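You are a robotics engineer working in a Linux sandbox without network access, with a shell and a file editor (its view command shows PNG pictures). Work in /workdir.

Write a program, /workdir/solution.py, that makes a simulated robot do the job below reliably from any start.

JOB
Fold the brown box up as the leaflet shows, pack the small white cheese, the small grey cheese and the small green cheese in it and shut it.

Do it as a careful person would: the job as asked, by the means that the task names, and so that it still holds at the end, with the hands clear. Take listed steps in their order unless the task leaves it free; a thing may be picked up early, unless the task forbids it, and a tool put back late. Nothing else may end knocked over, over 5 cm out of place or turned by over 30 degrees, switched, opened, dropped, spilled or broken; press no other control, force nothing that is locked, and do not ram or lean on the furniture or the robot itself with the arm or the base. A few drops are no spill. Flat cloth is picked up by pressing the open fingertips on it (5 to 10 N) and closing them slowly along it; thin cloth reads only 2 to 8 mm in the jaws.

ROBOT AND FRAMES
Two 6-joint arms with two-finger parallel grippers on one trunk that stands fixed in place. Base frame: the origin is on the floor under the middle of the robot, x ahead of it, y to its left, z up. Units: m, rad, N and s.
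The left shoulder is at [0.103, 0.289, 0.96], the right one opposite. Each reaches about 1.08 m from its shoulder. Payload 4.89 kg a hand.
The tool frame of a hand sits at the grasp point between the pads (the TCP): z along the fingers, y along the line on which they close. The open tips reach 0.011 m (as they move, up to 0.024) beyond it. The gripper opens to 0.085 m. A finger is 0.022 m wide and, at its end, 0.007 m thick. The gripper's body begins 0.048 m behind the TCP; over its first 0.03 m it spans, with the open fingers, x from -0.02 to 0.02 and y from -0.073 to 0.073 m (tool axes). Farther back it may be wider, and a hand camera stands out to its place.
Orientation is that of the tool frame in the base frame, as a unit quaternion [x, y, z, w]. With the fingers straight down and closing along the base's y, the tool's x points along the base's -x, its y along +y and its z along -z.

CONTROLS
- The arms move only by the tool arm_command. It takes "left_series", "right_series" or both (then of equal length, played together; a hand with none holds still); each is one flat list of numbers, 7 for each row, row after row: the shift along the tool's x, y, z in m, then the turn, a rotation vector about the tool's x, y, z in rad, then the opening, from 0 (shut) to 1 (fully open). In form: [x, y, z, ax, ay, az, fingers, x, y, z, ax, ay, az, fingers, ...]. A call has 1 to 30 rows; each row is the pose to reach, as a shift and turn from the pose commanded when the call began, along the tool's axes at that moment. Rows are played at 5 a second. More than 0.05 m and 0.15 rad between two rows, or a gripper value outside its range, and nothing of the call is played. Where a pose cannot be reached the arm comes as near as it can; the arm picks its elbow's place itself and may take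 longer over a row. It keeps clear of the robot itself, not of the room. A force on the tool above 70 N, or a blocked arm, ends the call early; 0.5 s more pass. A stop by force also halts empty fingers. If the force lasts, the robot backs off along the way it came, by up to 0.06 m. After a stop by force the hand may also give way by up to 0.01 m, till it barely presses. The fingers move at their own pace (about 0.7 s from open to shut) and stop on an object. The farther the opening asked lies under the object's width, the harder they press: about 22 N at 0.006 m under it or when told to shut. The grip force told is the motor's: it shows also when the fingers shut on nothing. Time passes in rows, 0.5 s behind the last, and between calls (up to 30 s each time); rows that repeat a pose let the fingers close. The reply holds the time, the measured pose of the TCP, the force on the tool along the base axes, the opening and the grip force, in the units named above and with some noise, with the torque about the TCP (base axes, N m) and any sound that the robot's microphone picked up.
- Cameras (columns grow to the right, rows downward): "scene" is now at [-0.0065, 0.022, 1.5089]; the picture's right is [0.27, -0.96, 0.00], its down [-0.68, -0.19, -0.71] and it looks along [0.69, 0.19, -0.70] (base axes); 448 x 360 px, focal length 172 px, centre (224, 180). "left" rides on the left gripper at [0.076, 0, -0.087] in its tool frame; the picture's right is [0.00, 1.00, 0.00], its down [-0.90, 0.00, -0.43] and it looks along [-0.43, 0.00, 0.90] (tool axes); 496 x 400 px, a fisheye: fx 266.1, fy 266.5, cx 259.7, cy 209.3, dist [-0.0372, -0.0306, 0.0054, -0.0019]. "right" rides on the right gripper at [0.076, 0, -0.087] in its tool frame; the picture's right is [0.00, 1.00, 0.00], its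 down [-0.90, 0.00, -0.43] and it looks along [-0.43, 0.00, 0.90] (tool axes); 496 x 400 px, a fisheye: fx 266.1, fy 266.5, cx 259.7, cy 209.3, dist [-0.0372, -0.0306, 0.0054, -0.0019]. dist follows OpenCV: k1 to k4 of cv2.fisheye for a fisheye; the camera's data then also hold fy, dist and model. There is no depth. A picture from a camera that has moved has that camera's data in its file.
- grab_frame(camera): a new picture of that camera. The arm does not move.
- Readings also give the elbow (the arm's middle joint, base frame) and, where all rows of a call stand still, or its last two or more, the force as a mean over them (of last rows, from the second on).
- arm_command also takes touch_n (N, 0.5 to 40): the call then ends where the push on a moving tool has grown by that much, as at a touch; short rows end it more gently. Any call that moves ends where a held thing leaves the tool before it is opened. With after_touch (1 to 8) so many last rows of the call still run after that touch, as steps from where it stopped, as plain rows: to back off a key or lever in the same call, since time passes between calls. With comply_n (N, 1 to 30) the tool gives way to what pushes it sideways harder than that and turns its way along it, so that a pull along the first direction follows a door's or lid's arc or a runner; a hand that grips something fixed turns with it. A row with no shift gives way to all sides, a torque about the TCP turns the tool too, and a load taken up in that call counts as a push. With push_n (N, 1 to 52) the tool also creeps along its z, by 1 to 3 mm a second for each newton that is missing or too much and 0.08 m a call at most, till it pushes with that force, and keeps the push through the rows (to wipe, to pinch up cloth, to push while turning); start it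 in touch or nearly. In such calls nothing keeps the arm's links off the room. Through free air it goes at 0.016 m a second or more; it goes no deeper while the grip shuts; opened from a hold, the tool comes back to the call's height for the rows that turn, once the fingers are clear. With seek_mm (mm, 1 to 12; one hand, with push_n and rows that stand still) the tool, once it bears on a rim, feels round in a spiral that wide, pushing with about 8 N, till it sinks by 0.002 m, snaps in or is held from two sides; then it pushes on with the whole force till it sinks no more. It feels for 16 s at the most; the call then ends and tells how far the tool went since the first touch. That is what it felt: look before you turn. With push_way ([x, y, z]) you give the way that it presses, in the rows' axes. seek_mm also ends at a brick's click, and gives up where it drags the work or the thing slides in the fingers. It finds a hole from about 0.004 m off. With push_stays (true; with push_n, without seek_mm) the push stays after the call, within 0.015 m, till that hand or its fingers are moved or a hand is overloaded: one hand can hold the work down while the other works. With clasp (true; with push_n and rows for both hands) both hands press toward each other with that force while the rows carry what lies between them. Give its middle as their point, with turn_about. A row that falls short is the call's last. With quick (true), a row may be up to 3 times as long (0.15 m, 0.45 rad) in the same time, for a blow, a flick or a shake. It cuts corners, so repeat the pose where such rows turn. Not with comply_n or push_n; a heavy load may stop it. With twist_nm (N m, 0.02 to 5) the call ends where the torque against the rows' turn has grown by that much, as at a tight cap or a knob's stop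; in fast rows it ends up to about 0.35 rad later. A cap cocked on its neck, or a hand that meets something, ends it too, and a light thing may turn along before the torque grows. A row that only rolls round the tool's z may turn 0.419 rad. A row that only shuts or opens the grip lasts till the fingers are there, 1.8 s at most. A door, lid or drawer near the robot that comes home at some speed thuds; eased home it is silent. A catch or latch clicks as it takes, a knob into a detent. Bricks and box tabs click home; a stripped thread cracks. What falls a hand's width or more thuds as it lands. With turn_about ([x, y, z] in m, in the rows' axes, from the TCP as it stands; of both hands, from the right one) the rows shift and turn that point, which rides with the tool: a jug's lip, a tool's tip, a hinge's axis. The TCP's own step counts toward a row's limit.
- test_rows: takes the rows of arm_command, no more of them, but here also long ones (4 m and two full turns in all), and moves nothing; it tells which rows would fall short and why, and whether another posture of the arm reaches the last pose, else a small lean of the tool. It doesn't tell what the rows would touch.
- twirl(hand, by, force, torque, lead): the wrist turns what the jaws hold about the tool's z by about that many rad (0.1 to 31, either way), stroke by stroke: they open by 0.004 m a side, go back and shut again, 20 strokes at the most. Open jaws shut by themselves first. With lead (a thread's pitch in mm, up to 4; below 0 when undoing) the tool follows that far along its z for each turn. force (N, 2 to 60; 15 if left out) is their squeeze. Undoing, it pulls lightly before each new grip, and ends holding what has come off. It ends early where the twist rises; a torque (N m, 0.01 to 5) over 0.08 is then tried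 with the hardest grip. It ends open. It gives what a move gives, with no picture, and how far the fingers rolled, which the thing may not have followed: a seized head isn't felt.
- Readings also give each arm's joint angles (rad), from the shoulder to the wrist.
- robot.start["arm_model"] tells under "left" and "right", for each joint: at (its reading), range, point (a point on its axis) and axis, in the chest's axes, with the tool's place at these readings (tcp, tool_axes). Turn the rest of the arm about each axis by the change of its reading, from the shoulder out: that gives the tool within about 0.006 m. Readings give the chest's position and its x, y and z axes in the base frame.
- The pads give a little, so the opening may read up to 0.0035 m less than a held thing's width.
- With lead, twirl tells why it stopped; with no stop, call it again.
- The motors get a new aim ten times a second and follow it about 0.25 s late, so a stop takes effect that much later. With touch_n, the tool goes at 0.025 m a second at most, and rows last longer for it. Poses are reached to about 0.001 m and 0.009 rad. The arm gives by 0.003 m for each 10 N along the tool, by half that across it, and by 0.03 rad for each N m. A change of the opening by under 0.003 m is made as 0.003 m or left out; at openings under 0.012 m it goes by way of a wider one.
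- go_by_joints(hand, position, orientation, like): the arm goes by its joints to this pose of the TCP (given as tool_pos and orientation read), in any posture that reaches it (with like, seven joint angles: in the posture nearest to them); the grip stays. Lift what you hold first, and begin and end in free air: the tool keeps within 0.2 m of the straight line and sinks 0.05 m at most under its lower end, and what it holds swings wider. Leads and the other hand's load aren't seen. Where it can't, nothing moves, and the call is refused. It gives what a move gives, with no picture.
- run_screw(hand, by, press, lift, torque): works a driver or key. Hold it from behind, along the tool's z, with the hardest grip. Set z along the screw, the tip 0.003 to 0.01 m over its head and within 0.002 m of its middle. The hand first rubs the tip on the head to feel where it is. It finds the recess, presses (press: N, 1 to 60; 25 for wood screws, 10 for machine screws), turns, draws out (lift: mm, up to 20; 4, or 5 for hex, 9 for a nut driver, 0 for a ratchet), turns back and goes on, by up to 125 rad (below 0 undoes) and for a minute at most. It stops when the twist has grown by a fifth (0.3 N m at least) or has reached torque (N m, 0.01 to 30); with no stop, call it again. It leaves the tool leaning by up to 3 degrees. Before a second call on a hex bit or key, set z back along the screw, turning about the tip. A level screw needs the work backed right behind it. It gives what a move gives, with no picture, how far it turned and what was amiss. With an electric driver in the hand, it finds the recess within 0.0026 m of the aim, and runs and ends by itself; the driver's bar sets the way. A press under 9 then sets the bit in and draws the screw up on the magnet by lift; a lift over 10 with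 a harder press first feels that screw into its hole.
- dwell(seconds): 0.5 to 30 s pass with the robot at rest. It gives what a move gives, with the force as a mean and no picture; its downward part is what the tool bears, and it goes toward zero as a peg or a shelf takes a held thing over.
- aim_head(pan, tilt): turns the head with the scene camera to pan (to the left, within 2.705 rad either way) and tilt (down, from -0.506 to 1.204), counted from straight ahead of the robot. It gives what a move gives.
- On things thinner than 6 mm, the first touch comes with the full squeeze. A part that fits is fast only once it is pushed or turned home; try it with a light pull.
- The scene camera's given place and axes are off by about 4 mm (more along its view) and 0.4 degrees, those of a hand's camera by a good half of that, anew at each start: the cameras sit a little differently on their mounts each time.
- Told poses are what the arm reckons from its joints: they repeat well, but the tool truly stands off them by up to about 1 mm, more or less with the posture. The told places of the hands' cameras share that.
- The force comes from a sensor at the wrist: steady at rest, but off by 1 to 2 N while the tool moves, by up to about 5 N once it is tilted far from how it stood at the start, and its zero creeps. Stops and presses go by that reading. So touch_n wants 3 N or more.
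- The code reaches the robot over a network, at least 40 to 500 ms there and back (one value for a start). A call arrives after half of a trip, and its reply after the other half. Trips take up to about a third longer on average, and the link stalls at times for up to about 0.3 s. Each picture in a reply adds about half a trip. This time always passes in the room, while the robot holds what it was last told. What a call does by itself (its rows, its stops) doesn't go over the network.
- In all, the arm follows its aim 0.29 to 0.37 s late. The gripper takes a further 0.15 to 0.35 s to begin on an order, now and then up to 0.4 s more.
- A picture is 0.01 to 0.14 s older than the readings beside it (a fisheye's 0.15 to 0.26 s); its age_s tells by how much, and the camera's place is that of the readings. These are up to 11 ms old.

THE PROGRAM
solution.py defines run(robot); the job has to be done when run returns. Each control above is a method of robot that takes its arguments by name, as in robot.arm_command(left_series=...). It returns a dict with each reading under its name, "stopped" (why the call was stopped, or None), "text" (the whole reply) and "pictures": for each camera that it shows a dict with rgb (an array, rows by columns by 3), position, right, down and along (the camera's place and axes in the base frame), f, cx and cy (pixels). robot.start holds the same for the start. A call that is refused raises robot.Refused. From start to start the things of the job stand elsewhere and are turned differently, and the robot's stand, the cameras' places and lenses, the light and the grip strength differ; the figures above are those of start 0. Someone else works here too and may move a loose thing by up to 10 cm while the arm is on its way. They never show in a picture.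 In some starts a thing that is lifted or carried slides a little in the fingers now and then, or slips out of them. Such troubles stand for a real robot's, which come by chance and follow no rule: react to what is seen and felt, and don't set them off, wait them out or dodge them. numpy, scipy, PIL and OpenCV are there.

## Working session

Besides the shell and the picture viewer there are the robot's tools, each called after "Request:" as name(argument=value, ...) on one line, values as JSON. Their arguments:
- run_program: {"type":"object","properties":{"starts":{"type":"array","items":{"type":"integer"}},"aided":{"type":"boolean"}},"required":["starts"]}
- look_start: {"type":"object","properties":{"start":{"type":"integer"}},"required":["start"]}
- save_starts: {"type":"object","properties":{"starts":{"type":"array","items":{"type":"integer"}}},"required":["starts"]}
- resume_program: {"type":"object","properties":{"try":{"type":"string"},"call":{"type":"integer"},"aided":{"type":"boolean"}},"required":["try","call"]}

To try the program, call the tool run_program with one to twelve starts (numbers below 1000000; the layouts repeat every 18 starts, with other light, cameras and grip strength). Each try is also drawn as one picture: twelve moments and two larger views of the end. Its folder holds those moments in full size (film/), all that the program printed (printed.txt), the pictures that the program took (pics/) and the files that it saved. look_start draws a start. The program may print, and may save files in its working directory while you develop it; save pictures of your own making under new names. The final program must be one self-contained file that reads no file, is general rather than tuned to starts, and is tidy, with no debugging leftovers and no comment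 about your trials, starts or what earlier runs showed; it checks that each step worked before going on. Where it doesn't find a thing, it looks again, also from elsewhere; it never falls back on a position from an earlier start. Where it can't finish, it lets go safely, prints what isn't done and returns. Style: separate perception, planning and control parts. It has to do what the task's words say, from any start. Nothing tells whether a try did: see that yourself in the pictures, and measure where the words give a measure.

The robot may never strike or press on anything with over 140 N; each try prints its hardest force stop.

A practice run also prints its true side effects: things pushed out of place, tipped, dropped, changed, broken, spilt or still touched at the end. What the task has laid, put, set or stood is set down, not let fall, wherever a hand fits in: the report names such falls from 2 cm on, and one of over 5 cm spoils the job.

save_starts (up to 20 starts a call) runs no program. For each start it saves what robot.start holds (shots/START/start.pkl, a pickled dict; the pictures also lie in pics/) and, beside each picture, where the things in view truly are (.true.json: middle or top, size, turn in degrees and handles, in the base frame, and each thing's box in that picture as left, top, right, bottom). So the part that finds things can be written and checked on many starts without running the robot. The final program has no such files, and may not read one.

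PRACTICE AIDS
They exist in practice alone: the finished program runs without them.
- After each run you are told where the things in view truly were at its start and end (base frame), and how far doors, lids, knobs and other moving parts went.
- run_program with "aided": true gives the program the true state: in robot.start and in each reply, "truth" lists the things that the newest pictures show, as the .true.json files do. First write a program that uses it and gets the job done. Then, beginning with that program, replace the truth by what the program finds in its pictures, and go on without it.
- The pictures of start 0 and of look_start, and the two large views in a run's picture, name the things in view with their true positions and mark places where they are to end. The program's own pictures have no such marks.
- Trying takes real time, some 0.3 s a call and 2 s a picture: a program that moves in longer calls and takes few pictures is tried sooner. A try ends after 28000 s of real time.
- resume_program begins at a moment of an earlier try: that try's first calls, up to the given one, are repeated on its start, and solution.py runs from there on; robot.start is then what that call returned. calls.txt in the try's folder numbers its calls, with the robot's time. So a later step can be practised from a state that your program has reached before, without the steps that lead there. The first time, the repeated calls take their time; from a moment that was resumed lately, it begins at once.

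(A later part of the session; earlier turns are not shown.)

```bash
cd /workdir && ls -la . dev tools runs | head -120
```

```text
.:
total 64
drwxr-xr-x  9 agent agent  4096 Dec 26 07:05 .
drwxr-xr-x 22 root  root   4096 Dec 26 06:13 ..
drwxr-xr-x  2 agent agent  4096 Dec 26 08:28 dev
-rwxr-xr-x  1 agent agent   115 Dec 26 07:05 mk
drwxr-xr-x  2 agent agent  4096 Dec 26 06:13 pics
drwxr-xr-x 32 agent agent  4096 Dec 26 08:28 runs
drwxr-xr-x 20 agent agent  4096 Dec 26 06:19 shots
-rw-r--r--  1 agent agent 19914 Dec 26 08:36 solution.py
drwxr-xr-x  3 agent agent  4096 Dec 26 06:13 start0
drwxr-xr-x  2 agent agent  4096 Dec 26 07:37 tools
drwxr-xr-x  2 agent agent  4096 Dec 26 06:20 view

dev:
total 72
drwxr-xr-x 2 agent agent 4096 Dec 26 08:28 .
drwxr-xr-x 9 agent agent 4096 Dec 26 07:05 ..
-rw-r--r-- 1 agent agent 4120 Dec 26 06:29 base.py
-rw-r--r-- 1 agent agent 5651 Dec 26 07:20 core.py
-rw-r--r-- 1 agent agent 2598 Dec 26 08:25 dbg.py
-rw-r--r-- 1 agent agent 1341 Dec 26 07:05 e1.py
-rw-r--r-- 1 agent agent  628 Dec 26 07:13 e2.py
-rw-r--r-- 1 agent agent 1524 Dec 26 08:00 e3.py
-rw-r--r-- 1 agent agent 1438 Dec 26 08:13 e4.py
-rw-r--r-- 1 agent agent 3488 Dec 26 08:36 e5.py
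-rw-r--r-- 1 agent agent 8177 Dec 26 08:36 fold.py
-rw-r--r-- 1 agent agent  811 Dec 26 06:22 t1.py
-rw-r--r-- 1 agent agent 1085 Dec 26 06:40 t2.py
-rw-r--r-- 1 agent agent  857 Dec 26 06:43 t3.py
-rw-r--r-- 1 agent agent 1354 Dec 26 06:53 t4.py

runs:
total 128
drwxr-xr-x 32 agent agent 4096 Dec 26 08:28 .
drwxr-xr-x  9 agent agent 4096 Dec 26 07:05 ..
drwxr-xr-x  4 agent agent 4096 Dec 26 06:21 002_start2
drwxr-xr-x  4 agent agent 4096 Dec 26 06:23 003_start2
drwxr-xr-x  4 agent agent 4096 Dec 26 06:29 004_start1
drwxr-xr-x  4 agent agent 4096 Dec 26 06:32 005_start1
drwxr-xr-x  4 agent agent 4096 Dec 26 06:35 006_start1
drwxr-xr-x  4 agent agent 4096 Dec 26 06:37 007_start1
drwxr-xr-x  4 agent agent 4096 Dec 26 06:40 008_start14
drwxr-xr-x  4 agent agent 4096 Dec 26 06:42 009_start14
drwxr-xr-x  4 agent agent 4096 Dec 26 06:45 010_start14
drwxr-xr-x  4 agent agent 4096 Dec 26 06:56 011_start14
drwxr-xr-x  4 agent agent 4096 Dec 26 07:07 012_start14
drwxr-xr-x  4 agent agent 4096 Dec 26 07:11 013_start14
drwxr-xr-x  4 agent agent 4096 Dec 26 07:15 014_start14
drwxr-xr-x  4 agent agent 4096 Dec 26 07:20 015_start14
drwxr-xr-x  4 agent agent 4096 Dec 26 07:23 016_start14
drwxr-xr-x  4 agent agent 4096 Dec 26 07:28 017_start14
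drwxr-xr-x  4 agent agent 4096 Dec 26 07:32 018_start14
drwxr-xr-x  4 agent agent 4096 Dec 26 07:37 019_start14
drwxr-xr-x  3 agent agent 4096 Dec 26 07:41 020_start14
drwxr-xr-x  3 agent agent 4096 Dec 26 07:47 021_start14
drwxr-xr-x  4 agent agent 4096 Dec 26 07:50 022_start14
drwxr-xr-x  4 agent agent 4096 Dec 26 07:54 023_start14
drwxr-xr-x  4 agent agent 4096 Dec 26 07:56 024_start14
drwxr-xr-x  4 agent agent 4096 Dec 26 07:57 025_start14
drwxr-xr-x  3 agent agent 4096 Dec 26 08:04 026_start14
drwxr-xr-x  4 agent agent 4096 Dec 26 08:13 027_start14
drwxr-xr-x  4 agent agent 4096 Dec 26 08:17 028_start14
drwxr-xr-x  4 agent agent 4096 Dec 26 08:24 029_start14
drwxr-xr-x  4 agent agent 4096 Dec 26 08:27 030_start14
drwxr-xr-x  4 agent agent 4096 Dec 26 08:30 031_start14

tools:
total 44
drwxr-xr-x 2 agent agent 4096 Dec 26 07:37 .
drwxr-xr-x 9 agent agent 4096 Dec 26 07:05 ..
-rw-r--r-- 1 agent agent  991 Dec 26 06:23 cam.py
-rw-r--r-- 1 agent agent 5032 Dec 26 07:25 dry.py
-rw-r--r-- 1 agent agent 1443 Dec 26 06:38 kin.py
-rw-r--r-- 1 agent agent  519 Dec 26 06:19 list_truth.py
-rw-r--r-- 1 agent agent 1040 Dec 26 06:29 mont.py
-rw-r--r-- 1 agent agent  854 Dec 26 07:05 probe.py
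-rw-r--r-- 1 agent agent  457 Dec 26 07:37 show.py
-rw-r--r-- 1 agent agent  707 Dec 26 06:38 top.py
```

```bash
cd /workdir && cat dev/core.py dev/dbg.py
```

```text
import numpy as np
import cv2
from scipy.spatial.transform import Rotation as Rot

TABLE = 0.740
HANDS = ('left', 'right')


class Trouble(Exception):
    """A step did not work."""


def unit(v):
    v = np.asarray(v, float)
    return v / np.linalg.norm(v)


def cos(deg):
    return np.cos(np.radians(deg))


def sin(deg):
    return np.sin(np.radians(deg))


def tool_axes(z, x):
    z = unit(z)
    x = np.asarray(x, float)
    x = unit(x - z * (x @ z))
    return np.column_stack([x, np.cross(z, x), z])


DOWN = np.diag([-1.0, 1.0, -1.0])


def to_wrist(R):
    """Tilt (two numbers) and roll of a tool against straight down; blending these never winds the wrist up."""
    axis = np.cross(DOWN[:, 2], R[:, 2])
    tilt = axis * np.arctan2(np.linalg.norm(axis), -R[2, 2]) / max(np.linalg.norm(axis), 1e-9)
    flat = Rot.from_rotvec(-tilt).as_matrix() @ R @ DOWN
    return np.array([tilt[0], tilt[1], np.arctan2(flat[1, 0], flat[0, 0])])


def from_wrist(w):
    return (Rot.from_rotvec([w[0], w[1], 0]) * Rot.from_rotvec([0, 0, w[2]])).as_matrix() @ DOWN


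def tip_reach(gap):
    """How far the fingertips stand beyond the TCP at this opening (mm)."""
    swing = 37.0 - (85.4 - gap) / 2
    return np.sqrt(57.5 ** 2 - swing ** 2) - 33.0


class Frame:
    """Millimetre frame on the table: Y toward the lid, X across it toward the robot, Z up."""

    def __init__(self, x, y, heading):
        self.x, self.y, self.heading = x, y, heading
        along = np.array([np.cos(heading), np.sin(heading), 0.0])
        across = np.array([along[1], -along[0], 0.0])
        self.mirrored = along[1] > 0
        self.axes = np.column_stack([-across if self.mirrored else across, along, [0, 0, 1.0]])
        self.origin = np.array([x, y, TABLE])

    def world(self, p):
        return self.origin + np.asarray(p, float) @ self.axes.T * 1e-3

    def local(self, p):
        return (np.asarray(p, float) - self.origin) @ self.axes * 1e3

    def pose(self, point, body=(0, 0, 1), camera=(1, 0, 0), gap=0.0, at=(0, 0)):
        """Tool pose that puts a spot of the fingertips' plane (at: tool x, y) on a point."""
        A = tool_axes(-np.asarray(body, float), camera)
        tcp = np.asarray(point, float) - A @ [at[0], at[1], tip_reach(gap)]
        return self.world(tcp), tool_axes(self.axes @ A[:, 2], self.axes @ A[:, 0]), gap


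def lean(x=0.0, y=0.0):
    """Direction from the fingertips to a hand that leans so many degrees toward +X and +Y."""
    return unit([sin(x) * cos(y), sin(y) * cos(x), cos(x) * cos(y)])


class Arms:
    def __init__(self, robot):
        self.robot = robot
        self.reading = robot.start
        self.aim = {}
        for hand in HANDS:
            self.aim[hand] = (*self.measured(hand), min(85.0, self.gap(hand)))

    def measured(self, hand):
        return (np.array(self.reading[hand + '_tool_pos']),
                Rot.from_quat(self.reading[hand + '_orientation']).as_matrix())

    def gap(self, hand):
        return self.reading[hand + '_finger_gap'] * 1e3

    def force(self, hand):
        return np.array(self.reading[hand + '_ft_force'])

    def tip(self, hand):
        p, R = self.measured(hand)
        return p + R[:, 2] * tip_reach(self.gap(hand)) * 1e-3

    def resync(self, *hands):
        for hand in hands or HANDS:
            self.aim[hand] = (*self.measured(hand), self.aim[hand][2])

    def rows(self, paths, step, turn):
        paths = {h: p if isinstance(p, list) else [p] for h, p in paths.items()}
        rows = {h: [] for h in paths}
        last = {h: self.aim[h] for h in paths}
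        for k in range(max(map(len, paths.values()))):
            goal = {h: p[min(k, len(p) - 1)] for h, p in paths.items()}
            ends = {h: (to_wrist(last[h][1]), to_wrist(goal[h][1])) for h in paths}
            count = max(1, *(int(np.ceil(max(np.linalg.norm(goal[h][0] - last[h][0]) * 1e3 / step,
                                             1.15 * np.linalg.norm(w1 - w0) / turn)))
                             for h, (w0, w1) in ends.items()))
            for h, (w0, w1) in ends.items():
                p0, (p1, _, gap) = last[h][0], goal[h]
                rows[h] += [(p0 + (p1 - p0) * t, from_wrist(w0 + (w1 - w0) * t), gap)
                            for t in np.arange(1, count + 1) / count]
            last = goal
        return rows

    def move(self, paths, step=45.0, turn=0.14, **options):
        rows = self.rows(paths, step, turn)
        for first in range(0, len(next(iter(rows.values()))), 30):
            series = {}
            for hand, poses in rows.items():
                p0, R0, _ = self.aim[hand]
                poses = poses[first:first + 30]
                series[hand + '_series'] = [
                    float(v) for p, R, gap in poses
                    for v in (*(R0.T @ (p - p0)), *Rot.from_matrix(R0.T @ R).as_rotvec(), min(1.0, gap / 85))]
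                self.aim[hand] = poses[-1]
            self.reading = self.robot.arm_command(**series, **options)
            if 'out of reach' in self.reading['text']:
                self.resync(*rows)
                raise Trouble('a pose is out of reach')
            if self.reading['stopped']:
                self.resync(*rows)
                return True
        return False

    def shifted(self, hand, by=(0, 0, 0), gap=None):
        p, R, old = self.aim[hand]
        return p + np.asarray(by, float) * 1e-3, R, old if gap is None else gap

    def hold_still(self, hand, rows, gap=None, **options):
        return self.move({hand: [self.shifted(hand, gap=gap)] * rows}, **options)

    def dwell(self, seconds):
        self.reading = self.robot.dwell(seconds=seconds)
SHORT={'right side':'Rs','left side':'Ls','right front ear':'Rfe','left front ear':'Lfe','right back ear':'Rbe','left back ear':'Lbe','front wall':'fw','wall top':'wt','inner wall':'iw','back wall':'bw','lid':'lid','lid flap':'flap','right lid wing':'Rw','left lid wing':'Lw'}
def fm(v,d=1): return '('+' '.join(f'{x:.{d}f}' for x in v)+')'
class Dev(Arms):
    box=None; only=None
    def things(s): return {t['name']:t for t in s.reading.get('truth',[])}
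    def truebox(s):
        th=s.things()
        if 'brown box' not in th: return s.box
        b=th['brown box']; c=np.array(b['centre'][:2]); a=np.radians(b['yaw']+90)
        ax=np.array([np.cos(a),np.sin(a)])
        # refine with the hinge pivots (each rounded to 1 mm)
        M={'back wall':(0,81.5),'front wall':(0,-81.5),'right side':(86.5,0),'left side':(-86.5,0)}
        P=[(np.zeros(2),c)]+[(np.array(v)*1e-3,np.array(th['brown box '+k]['pivot'][:2])) for k,v in M.items() if 'brown box '+k in th]
        for k in ('back wall','front wall'):
            pass
        ex=np.array([ax[1],-ax[0]])
        c=np.mean([w-ex*m[0]-ax*m[1] for m,w in P],0)
        return Frame(c[0],c[1],a)
    def log(s,tag='',hands=HANDS,ang=True):
        r=s.reading; out=f"{r['clock']:.1f} {tag}"
        for h in hands:
            e=(s.measured(h)[0]-s.aim[h][0])@s.box.axes*1e3
            out+=f" |{h[0].upper()}{fm(s.box.local(s.tip(h)))} e{fm(e)} F{fm(s.force(h)@s.box.axes)} g{s.gap(h):.0f}/{r[h+'_finger_force']:.0f}"
        th=s.things()
        if ang:
            out+=' | '+' '.join(f"{v}={th['brown box '+k]['now']:.0f}" for k,v in SHORT.items() if 'brown box '+k in th and abs(th['brown box '+k]['now'])>1.5 and (s.only is None or v in s.only))
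        if 'brown box' in th:
            b=th['brown box']; out+=f" B{fm(s.box.local(b['centre']),0)} {(b['yaw']+90-np.degrees(s.box.heading)+180)%360-180:.0f},{b['tilt']}"
        print(out)
        for l in r['text'].split('\n'):
            if l.strip() and not any(l.startswith(k) for k in ('clock','left_','right_','chest','head pan','right joints','left joints','stopped in row','stops so far')): print('    >>',l[:140])
        if r['stopped'] and 'as much as was asked' not in r['text']: print('    STOP',r['stopped'][:150])
    def grab(s,c):
        r=s.robot.grab_frame(camera=c); s.reading={**s.reading,**{k:v for k,v in r.items() if k=='truth'}}; return r['pictures'][c]
    def settle(s,gaps):
        """after a resume: make the commanded pose the measured one is impossible; estimate it from the force"""
        for h,g in zip(HANDS,gaps): s.aim[h]=(*s.aim[h][:2],g)
```

```bash
cd /workdir && cat dev/fold.py dev/e3.py dev/e4.py dev/e5.py
```

```text
PAD_WIDE, PAD_THICK = 11.0, 7.0
SHOULDERS = {'left': np.array([0.06, 0.42, 0.96]), 'right': np.array([0.06, -0.42, 0.96])}
SIDE_HINGE, END_HINGE, SKIN = 86.5, 81.5, 1.5


def ray(angle):
    return np.array([cos(angle), sin(angle)])


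def pad_path(length, angle, tilt, reach, squeeze, lap):
    """(out, up) from the crease of a pad's lower edge that carries a panel by its edge, then by its face."""
    under = np.array([0, SKIN]) + SKIN * ray(angle - 90)
    flush = 90 - tilt
    if angle >= flush:
        return under + np.interp(angle, [flush, flush + 35], [length - lap, reach]) * ray(angle) - squeeze * ray(angle - 90)
    return under + (length - squeeze) * ray(angle) - lap * ray(flush)


class Hinge:
    """A crease on the table, seen from its end: 'out' runs toward the panel's free edge."""

    def __init__(self, box, root, out, camera=(1, 0, 0)):
        self.box, self.root, self.out, self.camera = box, np.array([*root, 0.0]), np.array([*out, 0.0]), np.array(camera, float)
        self.lead = -self.out @ tool_axes((0, 0, -1), camera)[:, :2]

    def pose(self, out, up, tilt=0.0, gap=0.0):
        """The fingers' leading lower edge at (out, up), the hand tilted outward."""
        return self.box.pose(self.root + self.out * out + [0, 0, up], self.out * sin(tilt) + [0, 0, cos(tilt)],
                             self.camera, gap, at=self.lead * [PAD_WIDE, gap / 2 + PAD_THICK])

    def where(self, a, hand):
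        p = self.box.local(a.tip(hand)) - self.root
        return p @ self.out - abs(self.lead) @ [PAD_WIDE, a.gap(hand) / 2 + PAD_THICK], p[2]


def meet_edge(a, hinge, hand, length):
    a.move({hand: [hinge.pose(length + 7, z) for z in (75, 8)]})
    a.resync(hand)
    on_table = a.move({hand: hinge.pose(length + 7, -2.5)}, touch_n=3)
    floor = hinge.where(a, hand)[1] if on_table else 0.0
    a.move({hand: hinge.pose(length + 6, floor + 0.3)})
    felt = a.move({hand: hinge.pose(length - 7, floor + 0.3)}, touch_n=4)
    edge = hinge.where(a, hand)[0]
    a.log(f'edge {on_table} {felt} floor {floor:.1f} out {edge:.1f}', [hand])
    return edge, floor


def nudge(a, hinge, hand, length, angles=(13, 27)):
    """Pry the flat panel up a little by friction on its edge, so that it stays off the table."""
    for squeeze in (8, 10, 12):
        edge, floor = meet_edge(a, hinge, hand, length)
        path = [(length - squeeze, -0.6)] + [(length - squeeze) * ray(t) for t in angles]
        a.move({hand: [hinge.pose(edge - length + out, floor + up) for out, up in path]})
        a.log('nudged', [hand])
        held = a.force(hand) @ hinge.box.axes @ hinge.out > 3 or not a.reading['text']
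        a.move({hand: [hinge.pose(edge + 5, floor + up) for up in (16, 1)]})
        a.log('down', [hand])
        if held:
            return edge - length, floor
    raise Trouble('no lift')


def raise_panel(a, hinge, hand, length, top, reach, tilt=10, hold=4):
    crease, floor = nudge(a, hinge, hand, length)
    def P(angle):
        t = np.interp(angle, [30, 140], [0, tilt])
        squeeze = np.interp(angle, [0, 25, 45, 65], [7, 6, 3, 1.5])
        out, up = pad_path(length, angle, t, reach, squeeze, np.interp(angle, [45, 75], [4, 8]))
        return hinge.pose(crease + out, max(up, 0) + floor, t)
    a.move({hand: [P(t) for t in (5, 18, 31, 44, 54, 62, *np.arange(70, top - 5, 12), top)]})
    a.log(f'to {top}', [hand])
    if hold:
        a.dwell(hold)
    a.move({hand: [P(t) for t in (top - 20, top - 40)] + [hinge.pose(34, z, tilt) for z in (35, 90)]})
    a.log('released', [hand])


def jaws(box, X, Y, up, tilt, gap):
    """Jaws across the front wall, the outer pad's lower edge at (Y, up), the hand leaning outward."""
    return box.pose((X, Y, up), lean(0, -tilt), (1, 0, 0), gap, at=(0, gap / 2))


def crease_inner_wall(a, box, hand):
    hinge = Hinge(box, (0, -END_HINGE - 53), (0, -1))
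    crease, floor = nudge(a, hinge, hand, 50.5, (14, 28, 42, 55))
    def P(roll, reach, down=0):
        out, up = [crease - 3.5, floor + SKIN] + 7 * ray(14) + reach * ray(roll) + SKIN * ray(roll - 90)
        return hinge.pose(out, up - down)
    a.move({hand: [P(r, np.interp(r, [30, 90], [42, 45]), 10) for r in range(15, 91, 15)]
                  + [P(r, 35) for r in (100, 115, 130, 145, 160, 170, 178)]})
    a.log('inner wall over', [hand])
    a.dwell(4)
    a.move({hand: [P(150, 40), P(120, 45), P(85, 50), P(75, 85)]})
    a.log('inner wall creased', [hand])
    return crease, floor


def roll_front(a, box, hand, crease, floor):
    J = lambda out, up, tilt, gap=85: jaws(box, 0, -END_HINGE - crease - out, floor + up, tilt, gap)
    a.move({hand: [J(70, 80, 8)] * 3 + [J(68, 1, 8)]})
    a.move({hand: [J(*(52 * ray(t)), 8) for t in (0, 13, 27)]}); a.log('front wall pried', [hand])
    def P(angle):
        tilt = np.interp(angle, [30, 90], [8, 25])
        return J(*pad_path(58, angle, tilt, 46, np.interp(angle, [25, 45, 65, 90], [6, 3, 1.5, 0]), np.interp(angle, [45, 70], [3, 8])), tilt)
    for angles in ((40, 50, 60, 70), (80, 89)):
        a.move({hand: [P(t) for t in angles]}); a.log(f'to {angles[-1]}', [hand])
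    a.move({hand: [J(2, 46, 32, 85)] + [J(2, 46, 32, gap) for gap in (70, 52, 34, 34, 34, 34)]}); a.log('over', [hand])
    a.move({hand: [J(2, 46, 15, 34), J(2, 44, 0, 34)]}); a.log('upright', [hand])
    a.move({hand: [J(2, 34, 0, 34)]}); a.log('34', [hand])
    a.move({hand: [J(3, 25, 0, 34), J(13.5, 20, 0, 34)]}); a.log('20', [hand])


def let_go(a, hand):
    a.resync(hand)
    a.move({hand: a.shifted(hand, (0, 0, 85))})
    a.resync(hand)


def hold_down(a, box, hand, point, body, camera, force):
    P = lambda z: box.pose((*point, z), body, camera)
    a.move({hand: [P(90), P(12)]})
    a.resync(hand)
    a.move({hand: P(-3)}, touch_n=4)
    way = unit(0.2 * unit((SHOULDERS[hand] - a.tip(hand)) * [1, 1, 0]) - [0, 0, 1])
    a.hold_still(hand, 6, push_n=force, push_stays=True, push_way=[float(v) for v in way @ a.aim[hand][1]])
    a.log('holding', [hand])


def sweep_ear(a, box, hand, s, end, top, body=(0, 0, 1), upright=79):
    up = np.array([s * cos(upright), 0, sin(upright)])
    inward = np.array([-s * sin(upright), 0, cos(upright)])
    out = np.array([0, end, 0])
    root = np.array([s * SIDE_HINGE, end * 79, SKIN]) + 10 * up
    def P(angle, clear=0, lift=0):
        back = sin(angle) * out - cos(angle) * inward
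        stand = SKIN + PAD_WIDE * abs(back[0]) + PAD_THICK * abs(back[1]) + clear
        p = root + 37 * (cos(angle) * out + sin(angle) * inward) + stand * back
        return box.pose((p[0], p[1], max(p[2], 12) + lift), body, (1, 0, 0))
    a.move({hand: [P(0, 30, 65), P(0, 30)]})
    a.move({hand: [P(t) for t in range(0, 91, 15)]}); a.log('ear 90', [hand])
    a.move({hand: [P(t) for t in np.linspace(105, top, 5)]}); a.log(f'ear {top}', [hand])
    a.dwell(3)
    a.move({hand: [P(t) for t in (top - 25, top - 50, 70, 50)] + [P(50, 0, 60)]}); a.log('ear off', [hand])


FRONT_END, LID_END = -187.5, 321.0


def end_pose(box, end, out, up):
    Y = (LID_END if end > 0 else FRONT_END) + end * out
    return box.pose((0, Y, up), lean(0, 4 * end), (0, -end, 0), 85, at=(PAD_WIDE, 0))


def carry_blank(a, box, goal):
    ends = {'left': -1, 'right': 1}
    a.move({h: [end_pose(box, e, 8, z) for z in (70, 8)] for h, e in ends.items()})
    a.resync()
    floor = {}
    for h, e in ends.items():
        a.move({h: end_pose(box, e, 8, -3)}, touch_n=3)
        floor[h] = box.local(a.tip(h))[2] - 0.77
        a.log('floor', [h])
    a.move({h: [end_pose(box, e, o, floor[h] + 0.8) for o in (7, -1.5)] for h, e in ends.items()}, step=5)
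    a.log('clasped')
    turn = (goal.heading - box.heading + np.pi) % (2 * np.pi) - np.pi
    count = int(np.ceil((np.hypot(goal.x - box.x, goal.y - box.y) + 0.33 * abs(turn)) / 0.015)) + 1
    way = [Frame(box.x + (goal.x - box.x) * t, box.y + (goal.y - box.y) * t, box.heading + turn * t)
           for t in np.arange(1, count + 1) / count]
    a.move({h: [end_pose(f, e, -1.5, floor[h] + 0.8) for f in way] for h, e in ends.items()})
    a.box = goal
    a.log('carried')
    a.move({h: [end_pose(goal, e, 8, z) for z in (floor[h] + 1, 90)] for h, e in ends.items()})
    a.log('off')
def lock_front(a,box):
    G=lambda z,gap,t=15: box.pose((42,-78.5,z),lean(t),(1,0,0),gap)
    a.move({'left':[G(20,34,0),G(20,34)]}); a.log('aside',['left'])
    a.hold_still('left',6,gap=5); a.log('sandwich',['left'])
    let_go(a,'right')
    P=lambda z: box.pose((-42,-78,z),lean(-12,0),(0,1,0))
    a.move({'right':[box.pose((-42,0,95),lean(-12,10),(0,1,0)),P(75),P(62)]})
    a.resync('right')
    a.move({'right':P(45)},touch_n=5); a.log('touch')
    for f in (15,25,35,45):
        a.hold_still('right',6,push_n=f); a.log(f'press {f}')
def run(robot):
    a=Dev(robot); a.box=box=a.truebox() if a.reading['text'] else Frame(0.745,-0.1,-np.pi/2)
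    for s,lifter,holder in ((-1,'right','left'),(1,'left','right')):
        hinge=Hinge(box,(s*SIDE_HINGE,0),(s,0))
        body,cam,X=(lean(30),(1,0,0),58) if s<0 else (lean(-4,22),(1,1.2,0),-42)
        a.move({lifter:hinge.pose(55,90),holder:box.pose((X,10*(s>0),90),body,cam)}); a.log('above')
        hold_down(a,box,holder,(X,10*(s>0)),body,cam,35)
        raise_panel(a,hinge,lifter,48,146,33,tilt=25 if s>0 else 8)
        let_go(a,holder)
        if a.reading['text']: a.box=box=a.truebox()
    hold_down(a,box,'right',(0,40),lean(0,22),(0,1,0),35)
    if a.reading['text']: a.box=box=a.truebox()
    sweep_ear(a,box,'left',1,-1,150,lean(0,-5),81)
    sweep_ear(a,box,'left',-1,-1,150,lean(0,-5),81)
    crease,floor=crease_inner_wall(a,box,'left')
    roll_front(a,box,'left',crease,floor)
    if a.reading['text']: a.box=box=a.truebox()
    lock_front(a,box)
def run(robot):
    a=Dev(robot); a.box=box=a.truebox() if a.reading['text'] else Frame(0.745,-0.1,-np.pi/2)
    a.settle((5,0))
    if not a.reading['text']:
        a.move({'left':box.pose((42,-78.5,20),lean(15),(1,0,0),5),'right':box.pose((-42,-78,50),lean(-12,0),(0,1,0))})
    let_go(a,'right')
    a.move({'right':[box.pose((-42,60,100),lean(0,10),(0,1,0))]})
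    a.hold_still('left',4,gap=30)
    let_go(a,'left')
    a.move({'right':box.pose((100,115,90),lean(0,5))}); a.log('away')
    if a.reading['text']: a.box=box=a.truebox()
    hold_down(a,box,'left',(0,-35),lean(0,-22),(0,-1,0),30)
    sweep_ear(a,box,'right',1,1,164,lean(0,5),89)
    sweep_ear(a,box,'right',-1,1,164,lean(0,5),89)
    let_go(a,'left')
    a.move({'right':box.pose((-140,205,90),lean(0,0))})
    if a.reading['text']: a.box=box=a.truebox()
    hold_down(a,box,'left',(42,195),lean(14,-28),(0,-1,0),40)
    raise_panel(a,Hinge(box,(-81.5,205),(-1,0)),'right',40,152,28,tilt=8)
    let_go(a,'left')
    a.move({'right':[box.pose((-100,310,100)),box.pose((130,310,100))]})
    if a.reading['text']: a.box=box=a.truebox()
    hold_down(a,box,'left',(-38,195),lean(8,-34),(0,-1,0),40)
    raise_panel(a,Hinge(box,(81.5,205),(1,0)),'right',40,152,28,tilt=15)
    a.move({'right':[box.pose((130,300,100))]})
    if a.reading['text']: a.box=box=a.truebox()
    raise_panel(a,Hinge(box,(-25,281.5),(0,1),(0,1,0)),'right',39.5,172,28,tilt=10)
    a.grab('right')
def raise_back(a,box):
    G=lambda z,gap: box.pose((0,-78,z),gap=gap)
    a.move({'left':[G(95,30),G(27,30)]}); a.hold_still('left',5,gap=5); a.log('pinch',['left'])
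    h='right'
    hinge=Hinge(box,(0,82),(0,1),(0,1,0))
    P=lambda p: hinge.pose(p[0],max(p[1],1.5))
    a.move({h:[P((240,80)),P((240,1.5))]})
    a.move({h:[P(r*ray(t)) for t,r in ((0,213),(5,210),(12,206),(20,203),(30,201),(40,200),(50,199))]}); a.log('50',[h])
    a.move({h:[P(199*ray(t)-[0,d]) for t,d in ((60,6),(70,14),(80,20),(90,22))]}); a.log('90',[h])
    Q=lambda t,r=128: P([0,51]+r*ray(90+t)+SKIN*ray(t))
    a.move({h:[Q(12),Q(28)]}); a.log('lid 28',[h]); a.dwell(3)
    a.move({h:[Q(10),Q(0)]+[P(180*ray(t)) for t in (75,60,45)]+[P((170,135)),P((170,230))]}); a.log('back',[h])
    a.hold_still('left',4,gap=40); let_go(a,'left')
def pack(a,box):
    th=a.things(); h='left'
    spots=[((-38,-10),(1,0,0)),((38,-10),(1,0,0)),((0,42),(0,-1,0))]
    C=[(0.955,0.268),(0.643,0.237),(0.941,0.164)]
    for c,(spot,cam) in zip(C,spots):
        p=box.local([*c,TABLE])
        G=lambda q,z,gap: box.pose((q[0],q[1],z),camera=cam,gap=gap)
        a.move({h:[G(p,100,75),G(p,6,75)]})
        for g in (57,54,51):
            a.move({h:[G(p,6,g)]*4}); a.log(f'gap {g}',[h],False)
        a.move({h:[G(p,75,51),G(spot,75,51),G(spot,16,51)]})
        a.move({h:G(spot,7,51)},touch_n=3); a.log('set',[h],False)
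        a.hold_still(h,4,gap=62); a.move({h:a.shifted(h,(0,0,90))})
def shut(a,box):
    h='right'
    hinge=Hinge(box,(0,82),(0,1),(0,1,0))
    P=lambda p,tilt=0: hinge.pose(p[0],p[1],tilt)
    Q=lambda t,r=125: P([0,51]+r*ray(90+t)+SKIN*ray(t),max(0,t-10)/2.5)
    B=lambda Y,z,t=33: box.pose((0,Y,z),lean(0,-t),(0,-1,0),85,at=(-PAD_WIDE,0))
    a.move({'left':[B(-100,110),B(-100,32),B(-83,32)],h:[P((170,135)),P((165,110)),P((165,110))]})
    a.move({h:[P(178*ray(t)) for t in (50,62,76,90)]+[Q(15),Q(30)]}); a.log('30',[h])
    a.move({h:[Q(42),Q(54),Q(66)]}); a.log('66',[h])
    def C(psi,f,t,over=0,r=24):
        p=np.array([82,51])+152*ray(psi)+r*ray(psi+f)+(SKIN-over)*ray(psi+f-90)
        return B(p[0],p[1],t)
    a.move({'left':[B(-115,40),B(-115,110),C(156,53,33,-10),C(158,55,33)]}); a.log('taken over')
    R=lambda Y,z: box.pose((0,Y,z),lean(0,8),(0,1,0),85,at=(-PAD_WIDE,0))
    a.move({h:[a.shifted(h,(0,0,15)),R(100,110),R(100,40),R(83,40)]}); a.log('behind')
    for psi,f,t,over in ((160,70,25,1),(160,90,15,3),(160,106,10,5),(165,102,10,5),(169,98,10,5)):
        a.move({'left':C(psi,f,t,over)}); a.log(f'{psi} {f}')
    a.move({'left':[B(-85,60,10),B(-85,100,10)]}); a.log('flap let go',['left'])
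    a.move({'left':[B(-45,100,10),B(-45,65,10)]}); a.log('down',['left'])
    a.move({'left':B(-45,48,10)}); a.log('home',['left'])
    a.dwell(6)
    a.move({'left':B(-45,150,10),h:[R(100,45),R(100,150)]}); a.log('off',[h])
    for k in range(2): a.dwell(10); a.log('later',[h])
    a.grab('right')
def run(robot):
    a=Dev(robot); a.box=box=a.truebox() if a.reading['text'] else Frame(0.745,-0.1,-np.pi/2)
    a.settle((0,0)); a.only='bw lid flap Rw Lw Rbe'.split()
    if not a.reading['text']:
        a.move({'left':box.pose((-38,195,3),lean(8,-34),(0,-1,0)),'right':box.pose((130,300,100))})
    raise_panel(a,Hinge(box,(-25,283.3),(0,1),(0,1,0)),'right',40.4,102,28,tilt=10,hold=0)
    let_go(a,'left')
    if a.reading['text']: a.box=box=a.truebox()
    raise_back(a,box)
    pack(a,box)
    if a.reading['text']: a.grab('scene'); a.box=box=a.truebox()
    shut(a,box)
```

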